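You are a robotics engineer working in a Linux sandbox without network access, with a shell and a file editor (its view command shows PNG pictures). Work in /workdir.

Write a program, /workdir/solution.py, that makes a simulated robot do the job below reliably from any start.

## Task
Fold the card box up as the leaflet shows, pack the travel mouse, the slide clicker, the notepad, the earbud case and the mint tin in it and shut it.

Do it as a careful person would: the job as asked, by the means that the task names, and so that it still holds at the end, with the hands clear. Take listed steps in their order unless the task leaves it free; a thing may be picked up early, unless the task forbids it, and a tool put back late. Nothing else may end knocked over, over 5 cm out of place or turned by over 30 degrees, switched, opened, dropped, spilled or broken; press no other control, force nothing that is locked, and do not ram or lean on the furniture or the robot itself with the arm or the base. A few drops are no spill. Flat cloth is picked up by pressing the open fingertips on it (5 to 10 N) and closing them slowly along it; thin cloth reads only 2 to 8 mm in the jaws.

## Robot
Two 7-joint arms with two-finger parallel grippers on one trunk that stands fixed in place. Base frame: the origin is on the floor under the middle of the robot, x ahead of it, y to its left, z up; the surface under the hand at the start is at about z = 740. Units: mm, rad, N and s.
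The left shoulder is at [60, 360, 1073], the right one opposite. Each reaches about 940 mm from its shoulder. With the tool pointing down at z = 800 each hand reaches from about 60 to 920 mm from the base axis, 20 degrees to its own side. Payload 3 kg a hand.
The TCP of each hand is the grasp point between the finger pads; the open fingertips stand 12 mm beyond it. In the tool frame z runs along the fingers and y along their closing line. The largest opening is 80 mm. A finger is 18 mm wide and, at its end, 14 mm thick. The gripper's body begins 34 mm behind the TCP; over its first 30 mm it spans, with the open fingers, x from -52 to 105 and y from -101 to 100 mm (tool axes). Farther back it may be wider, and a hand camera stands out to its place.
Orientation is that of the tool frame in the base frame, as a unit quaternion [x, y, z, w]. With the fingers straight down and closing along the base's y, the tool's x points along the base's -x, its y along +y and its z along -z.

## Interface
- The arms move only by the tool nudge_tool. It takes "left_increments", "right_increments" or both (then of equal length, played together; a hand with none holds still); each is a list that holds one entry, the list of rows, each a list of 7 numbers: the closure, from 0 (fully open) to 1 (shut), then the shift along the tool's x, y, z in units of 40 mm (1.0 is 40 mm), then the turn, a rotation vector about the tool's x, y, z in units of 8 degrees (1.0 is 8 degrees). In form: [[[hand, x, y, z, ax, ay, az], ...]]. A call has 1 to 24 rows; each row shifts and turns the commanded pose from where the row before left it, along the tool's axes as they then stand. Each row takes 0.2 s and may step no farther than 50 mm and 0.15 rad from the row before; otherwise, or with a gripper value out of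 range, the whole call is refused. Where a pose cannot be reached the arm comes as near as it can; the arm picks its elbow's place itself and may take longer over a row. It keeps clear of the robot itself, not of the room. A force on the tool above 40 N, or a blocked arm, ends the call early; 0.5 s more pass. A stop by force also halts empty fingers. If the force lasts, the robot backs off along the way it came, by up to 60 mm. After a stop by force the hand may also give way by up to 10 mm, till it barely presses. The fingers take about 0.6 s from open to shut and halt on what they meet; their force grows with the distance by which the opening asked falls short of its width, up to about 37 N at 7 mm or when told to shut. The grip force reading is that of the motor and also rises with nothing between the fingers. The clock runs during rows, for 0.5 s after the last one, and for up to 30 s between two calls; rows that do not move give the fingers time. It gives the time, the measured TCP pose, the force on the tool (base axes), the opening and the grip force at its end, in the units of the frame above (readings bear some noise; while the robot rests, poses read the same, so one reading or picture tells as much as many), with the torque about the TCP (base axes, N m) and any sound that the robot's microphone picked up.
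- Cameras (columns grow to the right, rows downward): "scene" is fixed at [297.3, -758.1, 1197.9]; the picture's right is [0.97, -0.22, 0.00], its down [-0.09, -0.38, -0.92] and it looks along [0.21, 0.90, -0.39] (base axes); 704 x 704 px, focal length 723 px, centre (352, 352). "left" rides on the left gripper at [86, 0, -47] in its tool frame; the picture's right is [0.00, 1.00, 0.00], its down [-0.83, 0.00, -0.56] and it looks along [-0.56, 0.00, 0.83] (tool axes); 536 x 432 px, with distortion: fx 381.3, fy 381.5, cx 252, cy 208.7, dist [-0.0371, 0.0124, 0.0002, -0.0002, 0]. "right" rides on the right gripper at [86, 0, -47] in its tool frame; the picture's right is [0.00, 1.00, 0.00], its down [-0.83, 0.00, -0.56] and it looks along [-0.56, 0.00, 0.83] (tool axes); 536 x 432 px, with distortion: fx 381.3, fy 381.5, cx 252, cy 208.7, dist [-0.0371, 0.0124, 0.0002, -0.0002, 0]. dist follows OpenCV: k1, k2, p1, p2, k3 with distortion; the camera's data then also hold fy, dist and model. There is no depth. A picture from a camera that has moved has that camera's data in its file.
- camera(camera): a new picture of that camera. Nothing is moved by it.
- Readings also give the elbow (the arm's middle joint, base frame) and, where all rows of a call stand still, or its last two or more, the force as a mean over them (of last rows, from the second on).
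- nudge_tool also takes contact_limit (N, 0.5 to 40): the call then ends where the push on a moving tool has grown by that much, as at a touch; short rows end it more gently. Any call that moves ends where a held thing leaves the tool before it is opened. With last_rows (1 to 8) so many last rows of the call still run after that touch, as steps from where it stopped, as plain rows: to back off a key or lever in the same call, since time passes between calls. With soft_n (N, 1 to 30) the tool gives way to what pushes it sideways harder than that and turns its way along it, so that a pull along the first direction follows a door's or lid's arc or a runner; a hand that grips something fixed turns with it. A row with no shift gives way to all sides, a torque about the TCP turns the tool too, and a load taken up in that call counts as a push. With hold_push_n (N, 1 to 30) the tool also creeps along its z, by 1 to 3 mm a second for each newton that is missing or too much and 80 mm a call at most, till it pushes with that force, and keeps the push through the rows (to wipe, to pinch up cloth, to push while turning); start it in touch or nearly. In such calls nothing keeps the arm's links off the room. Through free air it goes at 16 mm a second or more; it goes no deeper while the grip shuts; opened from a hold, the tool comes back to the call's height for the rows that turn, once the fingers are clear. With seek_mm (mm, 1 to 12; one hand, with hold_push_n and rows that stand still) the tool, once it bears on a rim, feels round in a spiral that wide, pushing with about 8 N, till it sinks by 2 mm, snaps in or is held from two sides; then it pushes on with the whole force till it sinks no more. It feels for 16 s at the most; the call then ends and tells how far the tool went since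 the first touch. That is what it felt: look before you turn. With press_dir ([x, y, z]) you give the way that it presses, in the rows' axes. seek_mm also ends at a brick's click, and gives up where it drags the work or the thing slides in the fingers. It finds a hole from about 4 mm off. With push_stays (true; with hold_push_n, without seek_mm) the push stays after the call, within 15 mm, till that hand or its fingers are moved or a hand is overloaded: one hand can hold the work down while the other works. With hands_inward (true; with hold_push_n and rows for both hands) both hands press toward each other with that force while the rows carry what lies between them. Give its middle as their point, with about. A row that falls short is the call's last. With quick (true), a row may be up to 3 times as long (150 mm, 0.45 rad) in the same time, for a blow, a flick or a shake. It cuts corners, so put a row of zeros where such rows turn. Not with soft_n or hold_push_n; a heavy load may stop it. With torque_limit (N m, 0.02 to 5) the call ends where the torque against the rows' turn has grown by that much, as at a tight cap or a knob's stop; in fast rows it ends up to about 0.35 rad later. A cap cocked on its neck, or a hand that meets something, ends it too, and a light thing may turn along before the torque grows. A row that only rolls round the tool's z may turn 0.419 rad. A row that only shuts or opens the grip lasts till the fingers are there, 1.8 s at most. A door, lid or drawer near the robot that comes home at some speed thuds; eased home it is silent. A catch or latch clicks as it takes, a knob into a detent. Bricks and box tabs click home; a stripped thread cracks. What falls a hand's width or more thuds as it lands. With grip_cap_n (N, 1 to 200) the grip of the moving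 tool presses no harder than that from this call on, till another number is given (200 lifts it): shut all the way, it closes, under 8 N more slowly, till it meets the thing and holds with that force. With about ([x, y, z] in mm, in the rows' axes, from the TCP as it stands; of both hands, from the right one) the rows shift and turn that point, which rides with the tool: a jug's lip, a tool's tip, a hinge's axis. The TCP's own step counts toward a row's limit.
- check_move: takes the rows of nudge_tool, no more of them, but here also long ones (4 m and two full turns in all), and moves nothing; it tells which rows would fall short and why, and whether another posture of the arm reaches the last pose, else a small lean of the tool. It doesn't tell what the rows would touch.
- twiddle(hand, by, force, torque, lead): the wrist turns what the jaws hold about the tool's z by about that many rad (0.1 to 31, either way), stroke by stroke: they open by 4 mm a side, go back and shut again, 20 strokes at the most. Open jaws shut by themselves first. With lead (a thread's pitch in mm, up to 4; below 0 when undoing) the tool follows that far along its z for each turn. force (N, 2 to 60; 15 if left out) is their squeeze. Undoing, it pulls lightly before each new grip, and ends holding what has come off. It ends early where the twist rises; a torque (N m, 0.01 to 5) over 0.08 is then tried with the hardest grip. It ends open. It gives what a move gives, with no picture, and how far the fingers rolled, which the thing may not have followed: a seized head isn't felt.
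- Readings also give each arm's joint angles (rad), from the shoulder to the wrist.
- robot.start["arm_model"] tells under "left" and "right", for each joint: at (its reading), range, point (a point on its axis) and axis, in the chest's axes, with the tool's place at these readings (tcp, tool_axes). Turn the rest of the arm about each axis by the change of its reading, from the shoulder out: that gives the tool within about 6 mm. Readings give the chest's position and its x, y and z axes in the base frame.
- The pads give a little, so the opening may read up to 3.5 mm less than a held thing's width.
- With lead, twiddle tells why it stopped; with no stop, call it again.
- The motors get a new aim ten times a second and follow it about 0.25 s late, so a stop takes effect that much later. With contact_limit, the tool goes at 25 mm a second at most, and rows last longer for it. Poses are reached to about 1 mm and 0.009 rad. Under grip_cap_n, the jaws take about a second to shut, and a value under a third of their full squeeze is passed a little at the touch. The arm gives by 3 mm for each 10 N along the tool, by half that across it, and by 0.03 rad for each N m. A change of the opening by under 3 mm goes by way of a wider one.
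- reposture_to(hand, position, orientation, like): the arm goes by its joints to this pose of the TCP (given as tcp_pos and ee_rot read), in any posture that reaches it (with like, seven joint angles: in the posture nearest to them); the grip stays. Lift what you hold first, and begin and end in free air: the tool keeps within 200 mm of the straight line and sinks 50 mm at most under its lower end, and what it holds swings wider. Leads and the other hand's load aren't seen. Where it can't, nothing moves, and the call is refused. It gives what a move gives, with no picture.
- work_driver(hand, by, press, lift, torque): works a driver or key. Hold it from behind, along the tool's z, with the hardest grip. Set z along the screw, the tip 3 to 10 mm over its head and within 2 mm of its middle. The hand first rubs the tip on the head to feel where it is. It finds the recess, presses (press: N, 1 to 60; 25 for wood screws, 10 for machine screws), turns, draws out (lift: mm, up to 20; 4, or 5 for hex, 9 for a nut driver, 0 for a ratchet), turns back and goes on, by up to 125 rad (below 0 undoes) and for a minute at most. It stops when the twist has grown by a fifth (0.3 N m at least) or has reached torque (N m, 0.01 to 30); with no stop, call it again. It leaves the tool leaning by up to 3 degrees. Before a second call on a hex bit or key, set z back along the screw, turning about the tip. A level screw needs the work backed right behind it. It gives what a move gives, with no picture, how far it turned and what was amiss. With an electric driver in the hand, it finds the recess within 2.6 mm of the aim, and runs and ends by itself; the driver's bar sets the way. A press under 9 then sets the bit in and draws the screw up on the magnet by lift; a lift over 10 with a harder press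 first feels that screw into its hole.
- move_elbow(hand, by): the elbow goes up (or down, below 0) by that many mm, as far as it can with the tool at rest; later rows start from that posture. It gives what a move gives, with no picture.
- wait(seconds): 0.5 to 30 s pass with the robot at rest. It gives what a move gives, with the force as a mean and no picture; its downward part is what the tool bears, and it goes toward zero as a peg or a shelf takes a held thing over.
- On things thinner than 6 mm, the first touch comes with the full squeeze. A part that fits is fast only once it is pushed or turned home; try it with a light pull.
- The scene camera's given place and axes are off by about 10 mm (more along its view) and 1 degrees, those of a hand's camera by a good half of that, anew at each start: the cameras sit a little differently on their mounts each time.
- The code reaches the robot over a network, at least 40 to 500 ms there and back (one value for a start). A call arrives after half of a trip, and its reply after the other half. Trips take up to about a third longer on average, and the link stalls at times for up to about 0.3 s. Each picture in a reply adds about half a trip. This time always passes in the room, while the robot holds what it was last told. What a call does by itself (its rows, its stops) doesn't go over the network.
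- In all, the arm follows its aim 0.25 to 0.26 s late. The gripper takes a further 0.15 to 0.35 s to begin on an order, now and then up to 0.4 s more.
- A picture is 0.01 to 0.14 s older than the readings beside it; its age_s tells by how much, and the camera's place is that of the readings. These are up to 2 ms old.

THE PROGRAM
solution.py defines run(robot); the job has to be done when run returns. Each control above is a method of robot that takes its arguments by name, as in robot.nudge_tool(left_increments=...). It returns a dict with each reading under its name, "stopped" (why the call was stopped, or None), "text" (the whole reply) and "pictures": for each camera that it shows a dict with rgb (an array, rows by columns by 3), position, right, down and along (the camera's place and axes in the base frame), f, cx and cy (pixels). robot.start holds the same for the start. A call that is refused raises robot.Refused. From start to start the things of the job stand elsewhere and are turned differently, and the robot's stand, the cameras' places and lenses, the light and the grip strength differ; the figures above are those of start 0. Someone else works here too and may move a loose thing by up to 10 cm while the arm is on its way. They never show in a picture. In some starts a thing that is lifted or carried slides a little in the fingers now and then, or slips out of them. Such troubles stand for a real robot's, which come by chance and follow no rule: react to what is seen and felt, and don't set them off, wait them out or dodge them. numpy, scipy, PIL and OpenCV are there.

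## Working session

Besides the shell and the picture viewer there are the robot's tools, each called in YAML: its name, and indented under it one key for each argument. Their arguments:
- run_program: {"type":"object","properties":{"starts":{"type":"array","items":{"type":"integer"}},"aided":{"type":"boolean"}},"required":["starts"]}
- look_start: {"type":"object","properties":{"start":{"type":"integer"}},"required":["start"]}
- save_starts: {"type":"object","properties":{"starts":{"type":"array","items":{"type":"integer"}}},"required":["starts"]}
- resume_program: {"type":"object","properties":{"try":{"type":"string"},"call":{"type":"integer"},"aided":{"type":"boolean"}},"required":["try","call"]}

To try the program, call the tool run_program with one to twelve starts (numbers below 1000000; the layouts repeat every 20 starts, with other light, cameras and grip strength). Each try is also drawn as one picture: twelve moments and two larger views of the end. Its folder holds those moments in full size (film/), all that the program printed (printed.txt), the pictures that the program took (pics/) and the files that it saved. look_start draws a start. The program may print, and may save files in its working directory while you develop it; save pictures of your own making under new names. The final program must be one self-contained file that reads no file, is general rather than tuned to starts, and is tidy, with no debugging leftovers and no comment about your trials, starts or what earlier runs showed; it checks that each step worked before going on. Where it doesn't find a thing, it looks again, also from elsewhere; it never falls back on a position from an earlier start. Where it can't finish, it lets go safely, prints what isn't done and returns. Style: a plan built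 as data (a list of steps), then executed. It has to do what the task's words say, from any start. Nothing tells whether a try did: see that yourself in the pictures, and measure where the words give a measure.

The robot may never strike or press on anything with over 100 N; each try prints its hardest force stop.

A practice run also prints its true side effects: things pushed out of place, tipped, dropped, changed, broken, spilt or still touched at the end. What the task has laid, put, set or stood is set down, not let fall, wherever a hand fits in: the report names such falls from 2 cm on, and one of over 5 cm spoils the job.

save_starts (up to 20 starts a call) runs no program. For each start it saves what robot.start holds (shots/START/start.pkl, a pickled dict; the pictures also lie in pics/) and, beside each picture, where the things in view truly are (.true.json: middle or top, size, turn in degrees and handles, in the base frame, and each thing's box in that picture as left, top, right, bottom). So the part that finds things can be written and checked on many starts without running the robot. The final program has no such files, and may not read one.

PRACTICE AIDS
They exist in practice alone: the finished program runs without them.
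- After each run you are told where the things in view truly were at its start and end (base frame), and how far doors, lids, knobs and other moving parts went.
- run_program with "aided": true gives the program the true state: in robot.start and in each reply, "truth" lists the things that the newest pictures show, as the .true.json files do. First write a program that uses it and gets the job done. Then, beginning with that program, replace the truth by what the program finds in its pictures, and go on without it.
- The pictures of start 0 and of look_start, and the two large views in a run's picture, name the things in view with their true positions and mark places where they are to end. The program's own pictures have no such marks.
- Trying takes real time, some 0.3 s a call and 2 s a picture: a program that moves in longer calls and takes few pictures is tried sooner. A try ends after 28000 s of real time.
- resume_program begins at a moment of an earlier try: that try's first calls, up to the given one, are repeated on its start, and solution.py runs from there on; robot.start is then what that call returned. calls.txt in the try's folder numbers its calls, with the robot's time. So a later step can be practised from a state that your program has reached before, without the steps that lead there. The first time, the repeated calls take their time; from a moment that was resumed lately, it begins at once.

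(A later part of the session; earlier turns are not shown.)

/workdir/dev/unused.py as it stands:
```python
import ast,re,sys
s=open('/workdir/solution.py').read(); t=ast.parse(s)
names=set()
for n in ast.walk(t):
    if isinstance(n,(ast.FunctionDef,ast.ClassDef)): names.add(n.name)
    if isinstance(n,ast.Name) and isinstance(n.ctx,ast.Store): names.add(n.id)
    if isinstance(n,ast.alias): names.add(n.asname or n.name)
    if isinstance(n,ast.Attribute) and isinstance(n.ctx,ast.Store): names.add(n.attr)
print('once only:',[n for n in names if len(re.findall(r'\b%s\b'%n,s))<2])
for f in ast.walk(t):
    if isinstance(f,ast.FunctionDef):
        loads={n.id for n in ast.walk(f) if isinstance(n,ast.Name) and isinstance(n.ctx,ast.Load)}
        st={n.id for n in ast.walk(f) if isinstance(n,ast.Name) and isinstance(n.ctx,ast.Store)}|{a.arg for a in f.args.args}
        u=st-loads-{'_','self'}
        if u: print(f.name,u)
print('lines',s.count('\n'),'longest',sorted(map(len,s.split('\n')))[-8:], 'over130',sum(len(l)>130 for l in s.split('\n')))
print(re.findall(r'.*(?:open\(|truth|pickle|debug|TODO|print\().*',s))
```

```bash
cd /workdir && cut -c1-190 runs/109_start333001/dev.txt; cat runs/109_start333001/printed.txt | cut -c1-200; cp dev/final_108.py solution.py
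```

```text
[418.    4.   -2.  740.2] FW90 wt80 iw98 bw86 l79 lf89 ns89 nfe90 nbe89 nw88 fs89 ffe90 fbe89 fw90
23 press the lid and the front home call 607 t=1226 box [418   4  -2]
   ! 609 press_shut:1465 row 15 (right hand): the force on the tool passed its limit at 4
    . 609 press_shut:1465 s15 crease(-63,90) tip(-74,51) box 1,0,1,0,0 wt84 iw96 R(1,-52,103 F1,-1,1 g79)
HITCH 609 [('press_shut', 1465), ('travel', 274), ('go', 231)]
    . 609  s15 crease(-63,90) tip(-74,51) box 1,0,1,0,0  R(1,-52,103 F1,-1,1 g79)
press the lid and the front home: stopped in row 15 (right hand): the force on the tool passed its limit at 40 N (the readings are from after the stop); the commanded pose is now the measure
    . 611 clear_hands:1901 s15 crease(-63,90) tip(-74,51) box 1,0,1,0,0  R(1,-51,153 F0,-1,-0 g79)
  see#0  0.91 0.42 0.50 0.40 0.38 0.94 0.84 moved [-8  2  1] ERR [-9.1  2.   1.3] l=75 (79) | 
   vision lid 78 back 95
23 press the lid and the front home call 617 t=1249 box [419   4  -2]
  see#2  0.92 0.47 0.48 0.37 0.36 0.92 0.93 moved [-9  2  1] ERR [-8.7  2.3  1.3] bw=95 (86) | 
   vision lid 75 back 95
    . 621 swing_lid:1410 s15 crease(-63,90) tip(-74,51) box 0,0,1,0,0  L(0,360,95 F0,0,1 g80)
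    . 622 swing_lid:1411 s15 crease(-63,90) tip(-74,51) box 0,0,1,0,0  L(0,360,95 F-0,-0,0 g80) R(-3,-129,43 F0,-1,-0 g79)
    . 623 swing_lid:1412 s15 crease(-63,90) tip(-74,51) box 0,0,1,0,0  L(0,360,95 F-0,-0,0 g80) R(0,-99,43 F-1,-0,-0 g79)
    . 624 swing_lid:1420 s15 crease(-63,90) tip(-74,51) box 0,0,1,0,0  L(0,200,47 F1,-0,0 g80) R(-0,-99,43 F-0,-0,-0 g79)
    . 625 swing_lid:1421 s15 crease(-63,90) tip(-74,51) box 0,-1,1,0,0  L(1,95,59 F-1,2,-1 g80) R(0,-99,43 F-0,-1,0 g79)
    . 626 swing_lid:1423 s32 crease(-48,131) tip(-70,97) box 0,-1,1,0,0 bw90 l58 L(1,76,72 F-1,2,2 g80) R(0,-100,44 F-0,-3,1 g79)
    . 627 swing_lid:1424 s33 crease(-46,134) tip(-84,119) box 2,-1,1,0,0 lf55 L(1,64,81 F-2,2,2 g80) R(0,-99,43 F1,-2,0 g79)
    . 628 shut_lid:1440 s28 crease(-53,123) tip(-90,105) box 2,-1,1,0,0 l61 L(1,59,78 F-2,1,9 g80) R(0,-100,44 F-0,-1,0 g79)
    . 629 shut_lid:1440 s25 crease(-57,115) tip(-93,94) box 2,-1,1,0,0 l65 L(1,58,76 F-3,1,16 g80) R(0,-100,44 F-1,-1,0 g79)
    . 630 shut_lid:1440 s22 crease(-60,109) tip(-94,87) box 2,-1,1,0,0 l67 L(1,57,75 F-2,1,18 g80) R(0,-100,44 F0,-0,-0 g79)
    . 631 shut_lid:1440 s20 crease(-61,104) tip(-95,81) box 2,-1,1,0,0 l70 L(1,57,74 F-1,1,25 g79) R(0,-100,44 F-0,-1,-1 g79)
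    . 632 shut_lid:1441 s20 crease(-61,104) tip(-95,81) box 2,-1,1,0,0  L(2,57,74 F-1,1,24 g79) R(0,-115,125 F-0,0,-1 g79)
    . 633 shut_lid:1444 s20 crease(-61,104) tip(-95,81) box 2,-1,1,0,0  L(2,57,74 F-2,1,24 g79) R(1,-116,112 F-1,1,1 g79)
    . 634 shut_lid:1444 s20 crease(-61,104) tip(-95,81) box 2,-1,1,0,0  L(2,57,74 F-1,1,24 g79) R(1,-111,100 F-0,-0,-0 g79)
    . 635 shut_lid:1444 s20 crease(-60,104) tip(-92,78) box 2,-1,1,0,0 lf59 L(2,58,74 F0,2,25 g79) R(0,-103,89 F-1,-1,0 g79)
    . 636 shut_lid:1444 s20 crease(-60,103) tip(-85,71) box 2,-1,1,0,0 bw88 l72 lf72 L(2,58,74 F-0,3,25 g79) R(0,-95,82 F1,-2,-1 g79)
    . 637 shut_lid:1444 s20 crease(-59,102) tip(-76,64) box 2,-1,1,0,0 l74 lf86 L(2,58,74 F0,5,24 g80) R(1,-88,76 F0,-3,1 g79)
    . 638 shut_lid:1444 s20 crease(-59,103) tip(-68,63) box 2,-2,1,0,0 lf97 L(2,58,74 F-0,6,23 g80) R(0,-83,76 F1,-3,0 g79)
    . 639 shut_lid:1444 s18 crease(-61,97) tip(-69,56) box 3,-2,1,0,0 l76 L(2,57,73 F-4,6,27 g80) R(1,-84,73 F0,-5,-0 g79)
    . 640 shut_lid:1444 s15 crease(-63,90) tip(-71,50) box 3,-2,1,0,0 l78 lf95 L(2,56,72 F-3,7,23 g80) R(1,-86,71 F0,-4,-2 g79)
    . 641 shut_lid:1444 s13 crease(-66,86) tip(-72,45) box 3,-2,1,0,0  L(2,54,71 F-3,7,24 g80) R(0,-87,69 F1,-6,-2 g79)
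    . 642 shut_lid:1445 s13 crease(-67,84) tip(-72,44) box 3,-2,1,0,0  L(2,53,70 F-1,3,23 g80) R(1,-115,70 F0,-0,-0 g79)
    . 643 shut_lid:1446 s13 crease(-66,84) tip(-72,43) box 3,-2,1,0,0  L(2,53,70 F-0,4,23 g80) R(0,-164,98 F-0,-1,-0 g79)
    . 644 shut_lid:1448 s8 crease(-69,73) tip(-72,32) box 3,-2,1,0,0 l83 L(3,52,68 F0,3,22 g80) R(1,-165,98 F-1,0,0 g79)
    . 645 shut_lid:1448 s4 crease(-70,62) tip(-71,21) box 3,-2,1,0,0 bw90 l86 lf93 L(3,49,66 F-1,2,22 g80) R(1,-165,98 F0,-0,-0 g79)
    . 646 shut_lid:1448 s1 crease(-71,54) tip(-71,13) box 3,-3,1,0,0 l89 lf91 L(3,48,65 F-2,2,23 g80) R(1,-165,98 F-1,-0,0 g79)
    . 648 shut_lid:1450 s1 crease(-70,54) tip(-71,13) box 3,-2,1,0,0 l91 lf89 L(1,49,72 F-0,0,0 g80) R(1,-165,98 F-0,0,0 g79)
  see#3  0.96 0.52 0.63 0.57 0.47 0.97 0.96 moved [-8 -5  1] ERR [-11.4  -3.    0.6] l=88 (91) | bw88
   vision lid 90 back 91
    . 657 press_shut:1465 s1 crease(-69,54) tip(-71,13) box 0,0,1,0,0  R(1,-52,97 F-0,0,0 g79)
    . 658 press_shut:1466 s0 crease(-69,51) tip(-71,10) box 0,0,1,0,0  R(-1,-53,64 F-0,-1,2 g79)
    . 659 press_shut:1467 s0 crease(-69,51) tip(-71,10) box 0,0,1,0,0  R(-0,-53,75 F-1,1,-1 g79)
    . 660 pin:989 s0 crease(-69,51) tip(-71,10) box 0,0,1,0,0  R(0,-85,68 F-1,0,-1 g79)
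    . 661 pin:990 s-0 crease(-69,50) tip(-72,9) box 0,0,1,0,0 l92 lf86 R(-0,-83,64 F-3,-2,12 g79)
    . 662 pin:991 s-0 crease(-69,50) tip(-72,9) box 0,0,1,0,0  R(-0,-83,64 F-5,-4,18 g79)
    . 663 pin:991 s-0 crease(-69,50) tip(-72,9) box 0,0,1,0,0  R(-0,-83,64 F-5,-5,21 g79)
    . 664 press_shut:1470 s-0 crease(-69,49) tip(-72,8) box 0,0,1,0,0 wt88 iw93 R(-0,-83,64 F-8,-7,29 g79)
    . 665 press_shut:1470 s-1 crease(-69,49) tip(-72,8) box 0,0,1,0,0  R(-0,-83,64 F-8,-6,29 g79)
    . 666 press_shut:1470 s-1 crease(-69,49) tip(-72,8) box 0,0,1,0,0  R(-0,-83,64 F-6,-10,33 g79)
    . 669 press_shut:1472 s-1 crease(-69,49) tip(-72,8) box -0,1,1,0,0 wt89 R(-1,-83,67 F-1,-0,0 g79)
    . 670 press_shut:1473 s-1 crease(-69,49) tip(-72,8) box -0,1,1,0,0  R(-1,-83,127 F1,1,0 g79)
  see#5  0.98 0.63 0.64 0.48 0.45 0.98 0.98 moved [-9 -2  1] ERR [-9.4 -2.6  0.7] l=86 (93) | 
   vision lid 89 back 90
[]
end t=1386 real 151 table 740.2 FW90 wt89 iw91 bw87 l93 lf86 ns89 nfe90 nbe89 nw89 fs89 ffe90 fbe89 fw89
 step 23 hitches [23]
```

View /workdir/runs/109_start333001/film.png

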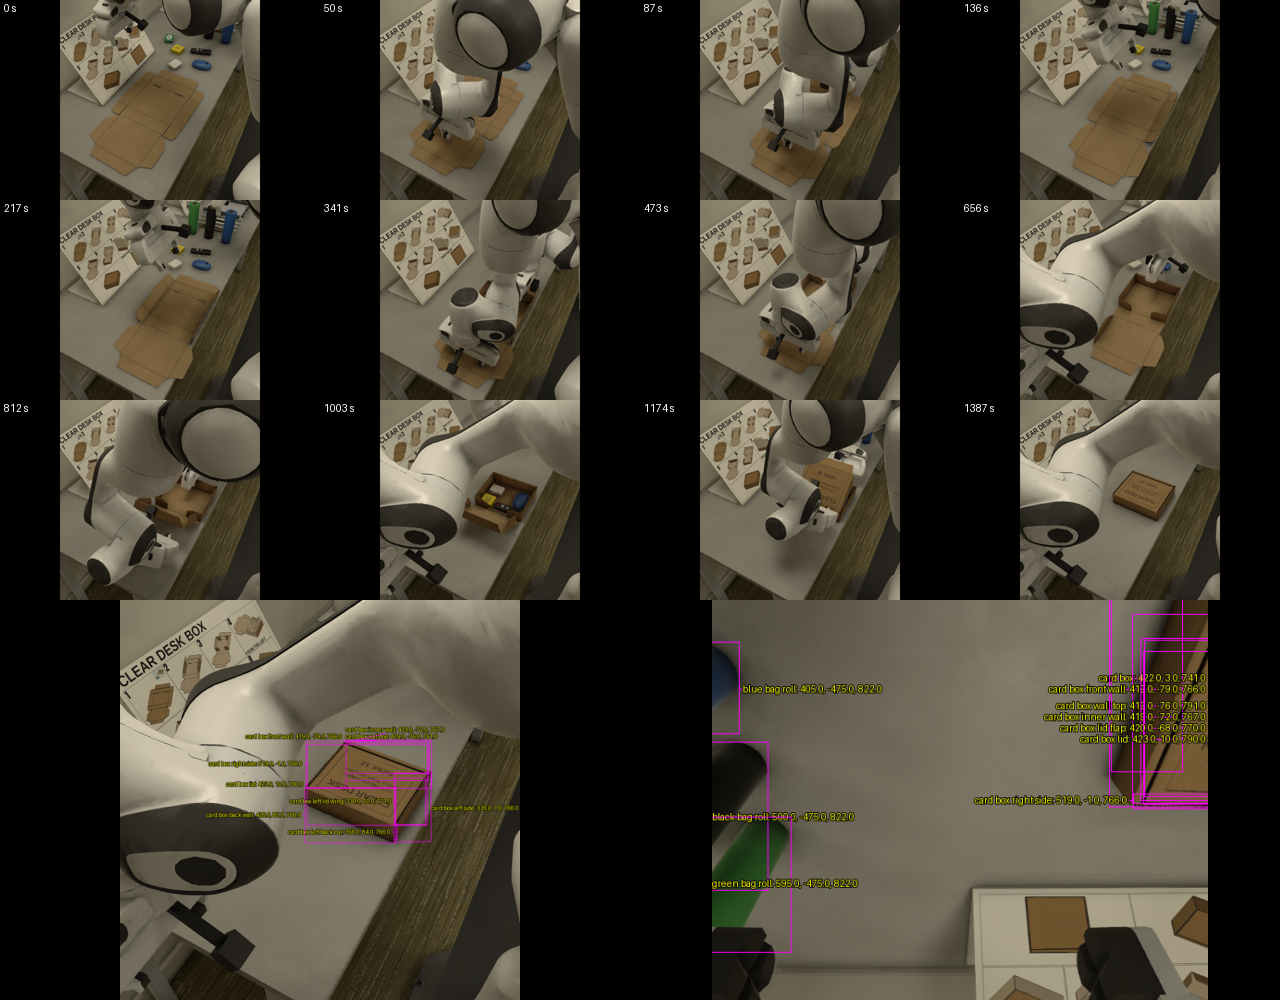

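```bash
cd /workdir && python3 dev/build.py final && python3 dev/unused.py; cp solution.py dev/final_110.py; diff dev/final_108.py solution.py
```

```text
once only: ['__setitem__', '__getitem__']
faces {'eye'}
lines 1953 longest [125, 125, 125, 126, 126, 127, 128, 128] over130 0
['def footprint(solid, scale=1.0):', '    points = [footprint(solid, scale) for other, solid in job.things.items() if other != name for scale in (1, 0.6, 0.2)]', '    points += [footprint(roll) - UP * depth for roll in job.rolls for depth in range(0, 151, 25)]', '    behind = start + way * (np.min((frame.local(footprint(solid)) - start) @ way) - FINGER) + UP * GRIP_HEIGHT', '    X, Y, _ = job.box.frame.local(footprint(solid)).T', "            print(f'{PLAN[index].title}: {hitch}')", "    print('Not done: ' + '; '.join(step.title for step in undone) if undone else 'The box is packed and shut.')"]
1458a1459,1463
>     if job.hitches and job.box['lid'] < 83:         # it has not given way: its flap rests on the front wall
>         shut_lid(job)
>         job.see_box('lid')
>         if job.box['lid'] < 74:
>             raise Hitch('the lid has sprung back')
```

run_program:
  starts: [333001,152,153,154,155,156,157,158,159,160,161,162]

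```text
start 333001: the program ran to its end; ended at 1179 s after 571 calls; force stops 1, the hardest at 40 N; side effects: none; picture: runs/110_start333001/film.png
truly, at the start (base frame, mm): card box middle [503.0, 71.0, 741.0], turned -2.0 degrees; travel mouse middle [437.0, -222.0, 754.0], turned 96.0 degrees; card box inside top [503.0, 72.0, 743.0], turned -2.0 degrees; slide clicker middle [481.0, -319.0, 749.0], turned -73.0 degrees; notepad middle [589.0, -280.0, 750.0], turned -7.0 degrees; earbud case middle [548.0, -168.0, 751.0], turned 71.0 degrees; mint tin middle [671.0, -349.0, 749.0], turned -72.0 degrees; black bag roll middle [500.0, -475.0, 822.0], turned -90.0 degrees; box leaflet middle [785.0, -15.0, 873.0], turned -90.0 degrees; green bag roll middle [595.0, -475.0, 822.0], turned -90.0 degrees; blue bag roll middle [405.0, -475.0, 822.0], turned -90.0 degrees; card box right side middle [624.0, 66.0, 741.0], turned to 0.0 degrees (shut 90.0, open 0.0); card box right front ear middle [620.0, -41.0, 741.0], turned to -0.0 degrees (shut 90.0, open 0.0); card box right back ear middle [628.0, 172.0, 741.0], turned to 0.0 degrees (shut 90.0, open 0.0); rod middle [500.0, -564.0, 760.0], turned -90.0 degrees; card box front wall middle [499.0, -36.0, 741.0], turned to -0.0 degrees (shut 90.0, open 0.0)
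truly, at the end (base frame, mm): card box middle [412.0, 4.0, 741.0], turned 0.0 degrees; blue bag roll middle [405.0, -475.0, 822.0], turned -90.0 degrees; card box wall top middle [412.0, -75.0, 791.0], turned to 89.1 degrees (shut 90.0, open 0.0); black bag roll middle [500.0, -475.0, 822.0], turned -90.0 degrees; card box front wall middle [412.0, -78.0, 766.0], turned to 89.5 degrees (shut 90.0, open 0.0); card box lid flap middle [412.0, -67.0, 771.0], turned to 86.0 degrees (shut 90.0, open 0.0); card box inner wall middle [412.0, -71.0, 767.0], turned to 91.5 degrees (shut 90.0, open 0.0); green bag roll middle [595.0, -475.0, 822.0], turned -90.0 degrees; card box lid middle [412.0, 11.0, 791.0], turned to 92.3 degrees (shut 90.0, open 0.0); card box left lid wing middle [320.0, 8.0, 772.0], turned to 88.6 degrees (shut 90.0, open 0.0); card box left side middle [315.0, 4.0, 766.0], turned to 89.2 degrees (shut 90.0, open 0.0); card box right side middle [509.0, 3.0, 766.0], turned to 89.2 degrees (shut 90.0, open 0.0); rod middle [500.0, -564.0, 760.0], turned -90.0 degrees; rod middle [500.0, -604.0, 760.0], turned -90.0 degrees; card box back wall middle [412.0, 87.0, 766.0], turned to 87.4 degrees (shut 90.0, open 0.0); card box left back ear middle [343.0, 83.0, 766.0], turned to 89.4 degrees (shut 90.0, open 0.0)
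truly, parts that move: card box right side turns from 90 (shut) to 0 (open) degrees: 0 at the start, 0 to 148.2 on the way, 89.2 at the end; card box right front ear turns from 90 (shut) to 0 (open) degrees: -0 at the start, -27.8 to 148.7 on the way, 89.6 at the end; card box right back ear turns from 90 (shut) to 0 (open) degrees: 0 at the start, -27.8 to 149.2 on the way, 89.4 at the end; card box front wall turns from 90 (shut) to 0 (open) degrees: -0 at the start, -1.5 to 90.6 on the way, 89.5 at the end; card box wall top turns from 90 (shut) to 0 (open) degrees: -0 at the start, -0.1 to 89.1 on the way, 89.1 at the end; card box back wall turns from 90 (shut) to 0 (open) degrees: -0 at the start, -0.9 to 90.5 on the way, 87.4 at the end; card box inner wall turns from 90 (shut) to 0 (open) degrees: -0 at the start, -0 to 123.1 on the way, 91.5 at the end; card box right lid wing turns from 90 (shut) to 0 (open) degrees: 0 at the start, 0 to 156.1 on the way, 90.7 at the end
The box is packed and shut.

start 152: the program ran to its end; ended at 1528 s after 678 calls; force stops 0; side effects: none; picture: runs/110_start152/film.png
truly, at the start (base frame, mm): card box middle [441.0, 241.0, 741.0], turned 15.0 degrees; travel mouse middle [337.0, -82.0, 754.0], turned -136.0 degrees; card box inside top [441.0, 242.0, 743.0], turned 15.0 degrees; slide clicker middle [500.0, -197.0, 749.0], turned -113.0 degrees; notepad middle [504.0, 13.0, 750.0], turned 161.0 degrees; earbud case middle [408.0, 13.0, 751.0], turned 2.0 degrees; mint tin middle [294.0, 25.0, 749.0], turned -91.0 degrees; green bag roll middle [545.0, -275.0, 822.0], turned -90.0 degrees; black bag roll middle [450.0, -275.0, 822.0], turned -90.0 degrees; blue bag roll middle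 [355.0, -275.0, 822.0], turned -90.0 degrees; rod middle [450.0, -364.0, 760.0], turned -90.0 degrees; rod middle [450.0, -404.0, 760.0], turned -90.0 degrees; rod rest middle [450.0, -405.0, 751.0], turned 0.0 degrees; rod middle [450.0, -444.0, 760.0], turned -90.0 degrees; card box right side middle [559.0, 272.0, 741.0], turned to 0.0 degrees (shut 90.0, open 0.0); card box right back ear middle [532.0, 374.0, 741.0], turned to 0.0 degrees (shut 90.0, open 0.0)
truly, at the end (base frame, mm): card box middle [399.0, 196.0, 741.0], turned -1.0 degrees; blue bag roll middle [355.0, -275.0, 822.0], turned -90.0 degrees; black bag roll middle [450.0, -275.0, 822.0], turned -90.0 degrees; green bag roll middle [545.0, -275.0, 822.0], turned -90.0 degrees; rod middle [450.0, -364.0, 760.0], turned -90.0 degrees; rod middle [450.0, -404.0, 760.0], turned -90.0 degrees; rod rest middle [450.0, -405.0, 751.0], turned 0.0 degrees; rod middle [450.0, -444.0, 760.0], turned -90.0 degrees; card box back wall middle [400.0, 279.0, 766.0], turned to 87.4 degrees (shut 90.0, open 0.0); card box left back ear middle [331.0, 276.0, 766.0], turned to 89.4 degrees (shut 90.0, open 0.0); card box lid middle [399.0, 203.0, 790.0], turned to 93.1 degrees (shut 90.0, open 0.0); card box left lid wing middle [307.0, 202.0, 771.0], turned to 90.4 degrees (shut 90.0, open 0.0); card box right side middle [496.0, 195.0, 766.0], turned to 89.3 degrees (shut 90.0, open 0.0); card box left side middle [302.0, 198.0, 766.0], turned to 89.3 degrees (shut 90.0, open 0.0); dispenser base middle [460.0, -620.0, 752.0], turned -90.0 degrees; card box wall top middle [397.0, 118.0, 791.0], turned to 88.6 degrees (shut 90.0, open 0.0)
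truly, parts that move: card box right side turns from 90 (shut) to 0 (open) degrees: 0 at the start, 0 to 147.6 on the way, 89.3 at the end; card box right back ear turns from 90 (shut) to 0 (open) degrees: 0 at the start, -27.1 to 148.8 on the way, 89.4 at the end; card box back wall turns from 90 (shut) to 0 (open) degrees: -0 at the start, -1.2 to 90.5 on the way, 87.4 at the end; card box right front ear turns from 90 (shut) to 0 (open) degrees: -0 at the start, -26.8 to 147.3 on the way, 89.6 at the end; card box right lid wing turns from 90 (shut) to 0 (open) degrees: 0 at the start, 0 to 157.8 on the way, 92.6 at the end; card box front wall turns from 90 (shut) to 0 (open) degrees: -0 at the start, -1.8 to 90.6 on the way, 89.5 at the end; card box left side turns from 90 (shut) to 0 (open) degrees: 0 at the start, 0 to 147 on the way, 89.3 at the end; card box left back ear turns from 90 (shut) to 0 (open) degrees: 0 at the start, -10.3 to 148 on the way, 89.4 at the end
raise the near side: the near side is not between the fingers
raise the front wall: a pose is out of reach
pack the slide clicker: the fingertips have not met the slide clicker
The box is packed and shut.

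start 153: the program ran to its end; ended at 1297 s after 620 calls; force stops 3, the hardest at 44 N; side effects: none; picture: runs/110_start153/film.png
truly, at the start (base frame, mm): card box middle [496.0, 119.0, 741.0], turned 9.0 degrees; travel mouse middle [451.0, -145.0, 754.0], turned 162.0 degrees; card box inside top [496.0, 121.0, 743.0], turned 9.0 degrees; slide clicker middle [652.0, -143.0, 749.0], turned 141.0 degrees; notepad middle [425.0, -290.0, 750.0], turned -103.0 degrees; earbud case middle [611.0, -246.0, 751.0], turned 17.0 degrees; mint tin middle [754.0, -143.0, 749.0], turned 5.0 degrees; black bag roll middle [550.0, -375.0, 822.0], turned -90.0 degrees; blue bag roll middle [455.0, -375.0, 822.0], turned -90.0 degrees; green bag roll middle [645.0, -375.0, 822.0], turned -90.0 degrees; card box right side middle [616.0, 138.0, 741.0], turned to 0.0 degrees (shut 90.0, open 0.0); card box front wall middle [513.0, 14.0, 741.0], turned to -0.0 degrees (shut 90.0, open 0.0); card box right front ear middle [633.0, 32.0, 741.0], turned to -0.0 degrees (shut 90.0, open 0.0); rod middle [550.0, -464.0, 760.0], turned -90.0 degrees; card box wall top middle [517.0, -13.0, 741.0], turned to -0.0 degrees (shut 90.0, open 0.0); card box back wall middle [480.0, 224.0, 741.0], turned to -0.0 degrees (shut 90.0, open 0.0)
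truly, at the end (base frame, mm): card box middle [459.0, 46.0, 741.0], turned -1.0 degrees; blue bag roll middle [455.0, -375.0, 822.0], turned -90.0 degrees; black bag roll middle [550.0, -375.0, 822.0], turned -90.0 degrees; green bag roll middle [645.0, -375.0, 822.0], turned -90.0 degrees; card box wall top middle [458.0, -32.0, 791.0], turned to 88.8 degrees (shut 90.0, open 0.0); card box front wall middle [458.0, -36.0, 766.0], turned to 89.5 degrees (shut 90.0, open 0.0); card box inner wall middle [458.0, -29.0, 767.0], turned to 91.7 degrees (shut 90.0, open 0.0); card box lid flap middle [458.0, -25.0, 770.0], turned to 85.6 degrees (shut 90.0, open 0.0); rod middle [550.0, -464.0, 760.0], turned -90.0 degrees; rod middle [550.0, -504.0, 760.0], turned -90.0 degrees; rod rest middle [550.0, -505.0, 751.0], turned 0.0 degrees; card box lid middle [459.0, 53.0, 790.0], turned to 92.6 degrees (shut 90.0, open 0.0); card box left lid wing middle [369.0, 51.0, 772.0], turned to 94.3 degrees (shut 90.0, open 0.0); card box left side middle [363.0, 47.0, 766.0], turned to 89.2 degrees (shut 90.0, open 0.0); rod middle [550.0, -544.0, 760.0], turned -90.0 degrees; card box right side middle [556.0, 45.0, 766.0], turned to 89.2 degrees (shut 90.0, open 0.0)
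truly, parts that move: card box right side turns from 90 (shut) to 0 (open) degrees: 0 at the start, 0 to 145 on the way, 89.2 at the end; card box front wall turns from 90 (shut) to 0 (open) degrees: -0 at the start, -0.8 to 96.3 on the way, 89.5 at the end; card box right front ear turns from 90 (shut) to 0 (open) degrees: -0 at the start, -19.5 to 149.1 on the way, 89.6 at the end; card box wall top turns from 90 (shut) to 0 (open) degrees: -0 at the start, -0.2 to 88.8 on the way, 88.8 at the end; card box back wall turns from 90 (shut) to 0 (open) degrees: -0 at the start, -1.1 to 90.5 on the way, 87.4 at the end; card box inner wall turns from 90 (shut) to 0 (open) degrees: 0 at the start, 0 to 124.7 on the way, 91.7 at the end; card box right back ear turns from 90 (shut) to 0 (open) degrees: 0 at the start, -19.8 to 148 on the way, 89.4 at the end; card box left side turns from 90 (shut) to 0 (open) degrees: 0 at the start, 0 to 143.4 on the way, 89.2 at the end
roll the inner wall in: stopped in row 5 (right hand): the force on the tool passed its limit at 42 N (the readings are from after the stop); the commanded pose is now the measured one
set the near wing square: the near wing stands at only 88 degrees
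The box is packed and shut.

start 154: the program ran to its end; ended at 1310 s after 589 calls; force stops 0; side effects: none; picture: runs/110_start154/film.png
truly, at the start (base frame, mm): card box middle [583.0, 60.0, 741.0], turned 7.0 degrees; travel mouse middle [521.0, -212.0, 754.0], turned -141.0 degrees; card box inside top [582.0, 62.0, 743.0], turned 7.0 degrees; slide clicker middle [639.0, -374.0, 749.0], turned 56.0 degrees; notepad middle [619.0, -259.0, 750.0], turned 112.0 degrees; earbud case middle [711.0, -278.0, 751.0], turned -41.0 degrees; mint tin middle [721.0, -149.0, 749.0], turned -3.0 degrees; blue bag roll middle [555.0, -475.0, 822.0], turned -90.0 degrees; card box left side middle [462.0, 45.0, 741.0], turned to 0.0 degrees (shut 90.0, open 0.0); black bag roll middle [650.0, -475.0, 822.0], turned -90.0 degrees; card box left back ear middle [449.0, 150.0, 741.0], turned to 0.0 degrees (shut 90.0, open 0.0); card box left front ear middle [476.0, -61.0, 741.0], turned to -0.0 degrees (shut 90.0, open 0.0); card box back wall middle [569.0, 166.0, 741.0], turned to -0.0 degrees (shut 90.0, open 0.0); card box front wall middle [596.0, -45.0, 741.0], turned to -0.0 degrees (shut 90.0, open 0.0); card box inner wall middle [603.0, -100.0, 741.0], turned to 0.0 degrees (shut 90.0, open 0.0); card box left lid wing middle [446.0, 255.0, 741.0], turned to 0.0 degrees (shut 90.0, open 0.0)
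truly, at the end (base frame, mm): card box middle [560.0, 8.0, 741.0], turned -1.0 degrees; travel mouse middle [503.0, 0.0, 757.0], turned 180.0 degrees; blue bag roll middle [555.0, -475.0, 822.0], turned -90.0 degrees; card box wall top middle [559.0, -70.0, 791.0], turned to 88.6 degrees (shut 90.0, open 0.0); card box front wall middle [559.0, -74.0, 766.0], turned to 89.5 degrees (shut 90.0, open 0.0); card box inner wall middle [559.0, -67.0, 767.0], turned to 91.9 degrees (shut 90.0, open 0.0); card box lid flap middle [560.0, -62.0, 770.0], turned to 85.6 degrees (shut 90.0, open 0.0); black bag roll middle [650.0, -475.0, 822.0], turned -90.0 degrees; card box left side middle [464.0, 9.0, 766.0], turned to 89.3 degrees (shut 90.0, open 0.0); card box left lid wing middle [468.0, 13.0, 772.0], turned to 87.7 degrees (shut 90.0, open 0.0); card box lid middle [561.0, 15.0, 790.0], turned to 92.6 degrees (shut 90.0, open 0.0); card box left back ear middle [492.0, 88.0, 766.0], turned to 89.4 degrees (shut 90.0, open 0.0); green bag roll middle [745.0, -475.0, 822.0], turned -90.0 degrees
truly, parts that move: card box left side turns from 90 (shut) to 0 (open) degrees: 0 at the start, 0 to 147.3 on the way, 89.3 at the end; card box left back ear turns from 90 (shut) to 0 (open) degrees: 0 at the start, -10.2 to 148.4 on the way, 89.4 at the end; card box left front ear turns from 90 (shut) to 0 (open) degrees: -0 at the start, -25.9 to 149.1 on the way, 89.6 at the end; card box back wall turns from 90 (shut) to 0 (open) degrees: -0 at the start, -1 to 90.5 on the way, 87.4 at the end; card box front wall turns from 90 (shut) to 0 (open) degrees: -0 at the start, -1.5 to 94.6 on the way, 89.5 at the end; card box inner wall turns from 90 (shut) to 0 (open)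 degrees: 0 at the start, 0 to 122.6 on the way, 91.9 at the end; card box left lid wing turns from 90 (shut) to 0 (open) degrees: 0 at the start, 0 to 149.2 on the way, 87.7 at the end; card box wall top turns from 90 (shut) to 0 (open) degrees: -0 at the start, -0.1 to 88.6 on the way, 88.6 at the end
raise the near side: the near side is not between the fingers
The box is packed and shut.

start 155: the program ran to its end; ended at 1295 s after 605 calls; force stops 0; side effects: none; picture: runs/110_start155/film.png
truly, at the start (base frame, mm): card box middle [450.0, 193.0, 741.0], turned 10.0 degrees; travel mouse middle [331.0, -285.0, 754.0], turned 55.0 degrees; card box inside top [450.0, 195.0, 743.0], turned 10.0 degrees; slide clicker middle [513.0, -99.0, 749.0], turned -111.0 degrees; notepad middle [592.0, -241.0, 750.0], turned -42.0 degrees; earbud case middle [409.0, -185.0, 751.0], turned -112.0 degrees; mint tin middle [505.0, -188.0, 749.0], turned 70.0 degrees; box leaflet middle [718.0, 141.0, 873.0], turned -92.0 degrees; black bag roll middle [450.0, -375.0, 822.0], turned -90.0 degrees; green bag roll middle [545.0, -375.0, 822.0], turned -90.0 degrees; card box right front ear middle [588.0, 109.0, 741.0], turned to -0.0 degrees (shut 90.0, open 0.0); card box right side middle [569.0, 214.0, 741.0], turned to 0.0 degrees (shut 90.0, open 0.0); blue bag roll middle [355.0, -375.0, 822.0], turned -90.0 degrees; card box front wall middle [469.0, 89.0, 741.0], turned to -0.0 degrees (shut 90.0, open 0.0); card box wall top middle [474.0, 61.0, 741.0], turned to -0.0 degrees (shut 90.0, open 0.0); card box inner wall middle [478.0, 34.0, 741.0], turned to -0.0 degrees (shut 90.0, open 0.0)
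truly, at the end (base frame, mm): card box middle [398.0, 77.0, 741.0], turned -1.0 degrees; blue bag roll middle [355.0, -375.0, 822.0], turned -90.0 degrees; black bag roll middle [450.0, -375.0, 822.0], turned -90.0 degrees; green bag roll middle [545.0, -375.0, 822.0], turned -90.0 degrees; rod middle [450.0, -464.0, 760.0], turned -90.0 degrees; rod middle [450.0, -504.0, 760.0], turned -90.0 degrees; card box wall top middle [396.0, -1.0, 791.0], turned to 89.1 degrees (shut 90.0, open 0.0); rod rest middle [450.0, -505.0, 751.0], turned 0.0 degrees; card box front wall middle [396.0, -5.0, 766.0], turned to 89.5 degrees (shut 90.0, open 0.0); card box inner wall middle [396.0, 2.0, 767.0], turned to 91.4 degrees (shut 90.0, open 0.0); card box lid flap middle [396.0, 7.0, 771.0], turned to 85.8 degrees (shut 90.0, open 0.0); rod middle [450.0, -544.0, 760.0], turned -90.0 degrees; card box lid middle [398.0, 84.0, 791.0], turned to 92.5 degrees (shut 90.0, open 0.0); card box back wall middle [399.0, 160.0, 766.0], turned to 87.4 degrees (shut 90.0, open 0.0); card box right side middle [494.0, 75.0, 766.0], turned to 89.2 degrees (shut 90.0, open 0.0); card box left lid wing middle [306.0, 83.0, 772.0], turned to 91.3 degrees (shut 90.0, open 0.0)
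truly, parts that move: card box right front ear turns from 90 (shut) to 0 (open) degrees: -0 at the start, -27.5 to 149.3 on the way, 89.6 at the end; card box right side turns from 90 (shut) to 0 (open) degrees: 0 at the start, 0 to 147.9 on the way, 89.2 at the end; card box front wall turns from 90 (shut) to 0 (open) degrees: -0 at the start, -1.7 to 91.2 on the way, 89.5 at the end; card box wall top turns from 90 (shut) to 0 (open) degrees: -0 at the start, -0.2 to 89.1 on the way, 89.1 at the end; card box inner wall turns from 90 (shut) to 0 (open) degrees: -0 at the start, -0 to 122.8 on the way, 91.4 at the end; card box right back ear turns from 90 (shut) to 0 (open) degrees: 0 at the start, -27.8 to 147.9 on the way, 89.4 at the end; card box back wall turns from 90 (shut) to 0 (open) degrees: -0 at the start, -1.1 to 90.5 on the way, 87.4 at the end; card box lid turns from 90 (shut) to 0 (open) degrees: 0 at the start, -3.5 to 92.5 on the way, 92.5 at the end
pack the mint tin: the hand has met something on its way to the mint tin
The box is packed and shut.

start 156: the program ran to its end; ended at 1220 s after 609 calls; force stops 0; side effects: none; picture: runs/110_start156/film.png
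truly, at the start (base frame, mm): card box middle [500.0, 35.0, 741.0], turned 14.0 degrees; travel mouse middle [384.0, -184.0, 754.0], turned 106.0 degrees; card box inside top [499.0, 37.0, 743.0], turned 14.0 degrees; slide clicker middle [512.0, -279.0, 749.0], turned -16.0 degrees; notepad middle [465.0, -393.0, 750.0], turned 174.0 degrees; earbud case middle [385.0, -335.0, 751.0], turned -10.0 degrees; mint tin middle [651.0, -252.0, 749.0], turned 85.0 degrees; green bag roll middle [595.0, -475.0, 822.0], turned -90.0 degrees; black bag roll middle [500.0, -475.0, 822.0], turned -90.0 degrees; blue bag roll middle [405.0, -475.0, 822.0], turned -90.0 degrees; rod middle [500.0, -564.0, 760.0], turned -90.0 degrees; card box left side middle [382.0, 5.0, 741.0], turned to 0.0 degrees (shut 90.0, open 0.0); rod middle [500.0, -604.0, 760.0], turned -90.0 degrees; card box left back ear middle [356.0, 108.0, 741.0], turned to 0.0 degrees (shut 90.0, open 0.0); rod rest middle [500.0, -605.0, 751.0], turned 0.0 degrees; card box back wall middle [474.0, 138.0, 741.0], turned to -0.0 degrees (shut 90.0, open 0.0)
truly, at the end (base frame, mm): card box middle [406.0, -17.0, 741.0], turned -1.0 degrees; blue bag roll middle [405.0, -475.0, 822.0], turned -90.0 degrees; card box wall top middle [404.0, -96.0, 791.0], turned to 88.9 degrees (shut 90.0, open 0.0); black bag roll middle [500.0, -475.0, 822.0], turned -90.0 degrees; card box front wall middle [404.0, -99.0, 766.0], turned to 89.5 degrees (shut 90.0, open 0.0); card box lid flap middle [404.0, -88.0, 773.0], turned to 86.4 degrees (shut 90.0, open 0.0); card box inner wall middle [404.0, -93.0, 767.0], turned to 91.6 degrees (shut 90.0, open 0.0); green bag roll middle [595.0, -475.0, 822.0], turned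 -90.0 degrees; card box lid middle [406.0, -10.0, 792.0], turned to 91.8 degrees (shut 90.0, open 0.0); card box left lid wing middle [314.0, -11.0, 773.0], turned to 89.7 degrees (shut 90.0, open 0.0); card box right side middle [503.0, -20.0, 766.0], turned to 89.2 degrees (shut 90.0, open 0.0); card box left side middle [309.0, -15.0, 766.0], turned to 89.2 degrees (shut 90.0, open 0.0); rod middle [500.0, -564.0, 760.0], turned -90.0 degrees; card box back wall middle [408.0, 65.0, 766.0], turned to 87.3 degrees (shut 90.0, open 0.0); rod middle [500.0, -604.0, 760.0], turned -90.0 degrees; rod rest middle [500.0, -605.0, 751.0], turned 0.0 degrees
truly, parts that move: card box left side turns from 90 (shut) to 0 (open) degrees: 0 at the start, 0 to 148.2 on the way, 89.2 at the end; card box left back ear turns from 90 (shut) to 0 (open) degrees: 0 at the start, -11.1 to 149.5 on the way, 89.4 at the end; card box back wall turns from 90 (shut) to 0 (open) degrees: -0 at the start, -1.3 to 90.5 on the way, 87.3 at the end; card box left front ear turns from 90 (shut) to 0 (open) degrees: -0 at the start, -27.8 to 149.7 on the way, 89.6 at the end; card box front wall turns from 90 (shut) to 0 (open) degrees: -0 at the start, -2.6 to 91.2 on the way, 89.5 at the end; card box left lid wing turns from 90 (shut) to 0 (open) degrees: 0 at the start, 0 to 153.7 on the way, 89.7 at the end; card box wall top turns from 90 (shut) to 0 (open) degrees: -0 at the start, -0.1 to 88.9 on the way, 88.9 at the end; card box inner wall turns from 90 (shut) to 0 (open) degrees: 0 at the start, 0 to 122.7 on the way, 91.6 at the end
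The box is packed and shut.

start 157: the program ran to its end; ended at 1390 s after 641 calls; force stops 0; side effects: none; picture: runs/110_start157/film.png
truly, at the start (base frame, mm): card box middle [457.0, 159.0, 741.0], turned -7.0 degrees; travel mouse middle [429.0, -83.0, 754.0], turned -99.0 degrees; card box inside top [457.0, 161.0, 743.0], turned -7.0 degrees; slide clicker middle [423.0, -185.0, 749.0], turned -140.0 degrees; notepad middle [569.0, -290.0, 750.0], turned -67.0 degrees; earbud case middle [399.0, -297.0, 751.0], turned -124.0 degrees; mint tin middle [581.0, -70.0, 749.0], turned 57.0 degrees; green bag roll middle [595.0, -375.0, 822.0], turned -90.0 degrees; black bag roll middle [500.0, -375.0, 822.0], turned -90.0 degrees; blue bag roll middle [405.0, -375.0, 822.0], turned -90.0 degrees; box leaflet middle [766.0, 181.0, 873.0], turned -89.0 degrees; card box right side middle [577.0, 145.0, 741.0], turned to 0.0 degrees (shut 90.0, open 0.0); card box right back ear middle [589.0, 250.0, 741.0], turned to 0.0 degrees (shut 90.0, open 0.0); rod middle [500.0, -464.0, 760.0], turned -90.0 degrees; card box right front ear middle [565.0, 39.0, 741.0], turned to -0.0 degrees (shut 90.0, open 0.0); card box back wall middle [469.0, 265.0, 741.0], turned to -0.0 degrees (shut 90.0, open 0.0)
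truly, at the end (base frame, mm): card box middle [409.0, 107.0, 741.0], turned -1.0 degrees; blue bag roll middle [405.0, -375.0, 822.0], turned -90.0 degrees; black bag roll middle [500.0, -375.0, 822.0], turned -90.0 degrees; green bag roll middle [595.0, -375.0, 822.0], turned -90.0 degrees; rod middle [500.0, -464.0, 760.0], turned -90.0 degrees; rod middle [500.0, -504.0, 760.0], turned -90.0 degrees; rod rest middle [500.0, -505.0, 751.0], turned 0.0 degrees; card box wall top middle [408.0, 28.0, 791.0], turned to 88.8 degrees (shut 90.0, open 0.0); card box front wall middle [408.0, 25.0, 766.0], turned to 89.5 degrees (shut 90.0, open 0.0); rod middle [500.0, -544.0, 760.0], turned -90.0 degrees; card box inner wall middle [408.0, 32.0, 767.0], turned to 91.7 degrees (shut 90.0, open 0.0); card box back wall middle [410.0, 190.0, 766.0], turned to 87.4 degrees (shut 90.0, open 0.0); card box left back ear middle [341.0, 186.0, 766.0], turned to 89.4 degrees (shut 90.0, open 0.0); card box lid middle [409.0, 114.0, 790.0], turned to 92.6 degrees (shut 90.0, open 0.0)
truly, parts that move: card box right side turns from 90 (shut) to 0 (open) degrees: 0 at the start, 0 to 147.5 on the way, 89.3 at the end; card box right back ear turns from 90 (shut) to 0 (open) degrees: 0 at the start, -26.9 to 147.6 on the way, 89.4 at the end; card box right front ear turns from 90 (shut) to 0 (open) degrees: -0 at the start, -26.5 to 148.6 on the way, 89.6 at the end; card box back wall turns from 90 (shut) to 0 (open) degrees: -0 at the start, -1.2 to 90.5 on the way, 87.4 at the end; card box right lid wing turns from 90 (shut) to 0 (open) degrees: 0 at the start, 0 to 153.7 on the way, 90 at the end; card box front wall turns from 90 (shut) to 0 (open) degrees: -0 at the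 start, -1 to 91 on the way, 89.5 at the end; card box wall top turns from 90 (shut) to 0 (open) degrees: -0 at the start, -0.1 to 88.8 on the way, 88.8 at the end; card box lid turns from 90 (shut) to 0 (open) degrees: 0 at the start, -3.7 to 92.7 on the way, 92.6 at the end
raise the near side: the near side is not between the fingers
pack the travel mouse: the travel mouse has slipped from the jaws
pack the slide clicker: the slide clicker has slipped from the jaws
The box is packed and shut.

start 158: the program ran to its end; ended at 1481 s after 647 calls; force stops 4, the hardest at 41 N; side effects: none; picture: runs/110_start158/film.png
truly, at the start (base frame, mm): card box middle [594.0, 66.0, 741.0], turned 23.0 degrees; travel mouse middle [533.0, -205.0, 754.0], turned 46.0 degrees; card box inside top [593.0, 68.0, 743.0], turned 23.0 degrees; slide clicker middle [564.0, -334.0, 749.0], turned 49.0 degrees; notepad middle [777.0, -332.0, 750.0], turned -76.0 degrees; earbud case middle [697.0, -255.0, 751.0], turned -102.0 degrees; mint tin middle [780.0, -240.0, 749.0], turned 33.0 degrees; blue bag roll middle [505.0, -475.0, 822.0], turned -90.0 degrees; card box back wall middle [552.0, 164.0, 741.0], turned to 0.0 degrees (shut 90.0, open 0.0); black bag roll middle [600.0, -475.0, 822.0], turned -90.0 degrees; card box left back ear middle [441.0, 116.0, 741.0], turned to 0.0 degrees (shut 90.0, open 0.0); card box left side middle [482.0, 19.0, 741.0], turned to 0.0 degrees (shut 90.0, open 0.0); card box lid middle [512.0, 257.0, 741.0], turned to 0.0 degrees (shut 90.0, open 0.0); card box right back ear middle [663.0, 211.0, 741.0], turned to 0.0 degrees (shut 90.0, open 0.0); card box right side middle [705.0, 114.0, 741.0],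 turned to 0.0 degrees (shut 90.0, open 0.0); card box left lid wing middle [409.0, 217.0, 741.0], turned to 0.0 degrees (shut 90.0, open 0.0)
truly, at the end (base frame, mm): card box middle [507.0, -26.0, 741.0], turned -1.0 degrees; travel mouse middle [446.0, -42.0, 757.0], turned -1.0 degrees; card box wall top middle [506.0, -105.0, 791.0], turned to 88.8 degrees (shut 90.0, open 0.0); blue bag roll middle [505.0, -475.0, 822.0], turned -90.0 degrees; card box front wall middle [506.0, -108.0, 766.0], turned to 89.5 degrees (shut 90.0, open 0.0); card box lid flap middle [506.0, -97.0, 772.0], turned to 86.2 degrees (shut 90.0, open 0.0); card box inner wall middle [506.0, -101.0, 767.0], turned to 91.8 degrees (shut 90.0, open 0.0); black bag roll middle [600.0, -475.0, 822.0], turned -90.0 degrees; card box left lid wing middle [416.0, -21.0, 772.0], turned to 92.3 degrees (shut 90.0, open 0.0); card box left side middle [410.0, -24.0, 766.0], turned to 89.2 degrees (shut 90.0, open 0.0); card box lid middle [507.0, -19.0, 791.0], turned to 92.0 degrees (shut 90.0, open 0.0); card box right lid wing middle [600.0, -24.0, 772.0], turned to 88.0 degrees (shut 90.0, open 0.0); card box right side middle [604.0, -28.0, 766.0], turned to 89.2 degrees (shut 90.0, open 0.0); green bag roll middle [695.0, -475.0, 822.0], turned -90.0 degrees; card box back wall middle [509.0, 57.0, 766.0], turned to 87.4 degrees (shut 90.0, open 0.0); rod middle [600.0, -563.0, 760.0], turned -90.0 degrees
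truly, parts that move: card box back wall turns from 90 (shut) to 0 (open) degrees: 0 at the start, -0.7 to 90.5 on the way, 87.4 at the end; card box left back ear turns from 90 (shut) to 0 (open) degrees: 0 at the start, -5 to 147.4 on the way, 89.4 at the end; card box left side turns from 90 (shut) to 0 (open) degrees: 0 at the start, 0 to 144.1 on the way, 89.2 at the end; card box lid turns from 90 (shut) to 0 (open) degrees: 0 at the start, -3.6 to 92.2 on the way, 92 at the end; card box right back ear turns from 90 (shut) to 0 (open) degrees: 0 at the start, -21 to 147.5 on the way, 89.4 at the end; card box right side turns from 90 (shut) to 0 (open) degrees: 0 at the start, 0 to 145.4 on the way, 89.2 at the end; card box left lid wing turns from 90 (shut) to 0 (open) degrees: 0 at the start, 0 to 156 on the way, 92.3 at the end; card box front wall turns from 90 (shut) to 0 (open) degrees: -0 at the start, -1.9 to 97.6 on the way, 89.5 at the end
roll the inner wall in: stopped in row 5 (right hand): the force on the tool passed its limit at 41 N (the readings are from after the stop); the commanded pose is now the measured one
set the near wing square: the near wing stands at only 83 degrees
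pack the travel mouse: the fingertips do not fit in beside the travel mouse
The box is packed and shut.

start 159: the program ran to its end; ended at 1256 s after 622 calls; force stops 2, the hardest at 40 N; side effects: none; picture: runs/110_start159/film.png
truly, at the start (base frame, mm): card box middle [559.0, 243.0, 741.0], turned 26.0 degrees; travel mouse middle [569.0, -60.0, 754.0], turned 80.0 degrees; card box inside top [558.0, 245.0, 743.0], turned 26.0 degrees; slide clicker middle [474.0, -163.0, 749.0], turned -38.0 degrees; notepad middle [668.0, -252.0, 750.0], turned 77.0 degrees; earbud case middle [718.0, -104.0, 751.0], turned -127.0 degrees; mint tin middle [622.0, -161.0, 749.0], turned -145.0 degrees; blue bag roll middle [505.0, -325.0, 822.0], turned -90.0 degrees; card box front wall middle [606.0, 148.0, 741.0], turned to -0.0 degrees (shut 90.0, open 0.0); card box wall top middle [618.0, 123.0, 741.0], turned to -0.0 degrees (shut 90.0, open 0.0); black bag roll middle [600.0, -325.0, 822.0], turned -90.0 degrees; card box left side middle [450.0, 190.0, 741.0], turned to 0.0 degrees (shut 90.0, open 0.0); card box inner wall middle [630.0, 98.0, 741.0], turned to 0.0 degrees (shut 90.0, open 0.0); card box left front ear middle [497.0, 94.0, 741.0], turned to -0.0 degrees (shut 90.0, open 0.0); card box right side middle [668.0, 297.0, 741.0], turned to 0.0 degrees (shut 90.0, open 0.0); card box back wall middle [512.0, 339.0, 741.0], turned to -0.0 degrees (shut 90.0, open 0.0)
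truly, at the end (base frame, mm): card box middle [512.0, 113.0, 741.0], turned -1.0 degrees; blue bag roll middle [505.0, -325.0, 822.0], turned -90.0 degrees; black bag roll middle [600.0, -325.0, 822.0], turned -90.0 degrees; rod middle [600.0, -413.0, 760.0], turned -90.0 degrees; green bag roll middle [695.0, -325.0, 822.0], turned -90.0 degrees; rod middle [600.0, -453.0, 760.0], turned -90.0 degrees; rod rest middle [600.0, -455.0, 751.0], turned 0.0 degrees; card box wall top middle [511.0, 35.0, 791.0], turned to 88.5 degrees (shut 90.0, open 0.0); rod middle [600.0, -493.0, 760.0], turned -90.0 degrees; card box front wall middle [511.0, 31.0, 766.0], turned to 89.5 degrees (shut 90.0, open 0.0); card box inner wall middle [511.0, 38.0, 767.0], turned to 92.0 degrees (shut 90.0, open 0.0); card box back wall middle [514.0, 196.0, 766.0], turned to 87.4 degrees (shut 90.0, open 0.0)
truly, parts that move: card box front wall turns from 90 (shut) to 0 (open) degrees: -0 at the start, -0.7 to 91.7 on the way, 89.5 at the end; card box wall top turns from 90 (shut) to 0 (open) degrees: -0 at the start, -0.2 to 88.5 on the way, 88.5 at the end; card box left side turns from 90 (shut) to 0 (open) degrees: 0 at the start, 0 to 139.2 on the way, 89.1 at the end; card box inner wall turns from 90 (shut) to 0 (open) degrees: 0 at the start, 0 to 123.5 on the way, 92 at the end; card box left front ear turns from 90 (shut) to 0 (open) degrees: -0 at the start, -6.7 to 149.3 on the way, 89.6 at the end; card box right side turns from 90 (shut) to 0 (open) degrees: 0 at the start, 0 to 145.7 on the way, 89.2 at the end; card box back wall turns from 90 (shut) to 0 (open) degrees: -0 at the start, -2 to 90.5 on the way, 87.4 at the end; card box right front ear turns from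 90 (shut) to 0 (open) degrees: -0 at the start, -21.4 to 149.2 on the way, 89.6 at the end
pack the travel mouse: the travel mouse has slipped from the jaws
pack the travel mouse: the fingertips have not met the travel mouse
The box is packed and shut.

start 160: the program ran to its end; ended at 1264 s after 635 calls; force stops 0; side effects: none; picture: runs/110_start160/film.png
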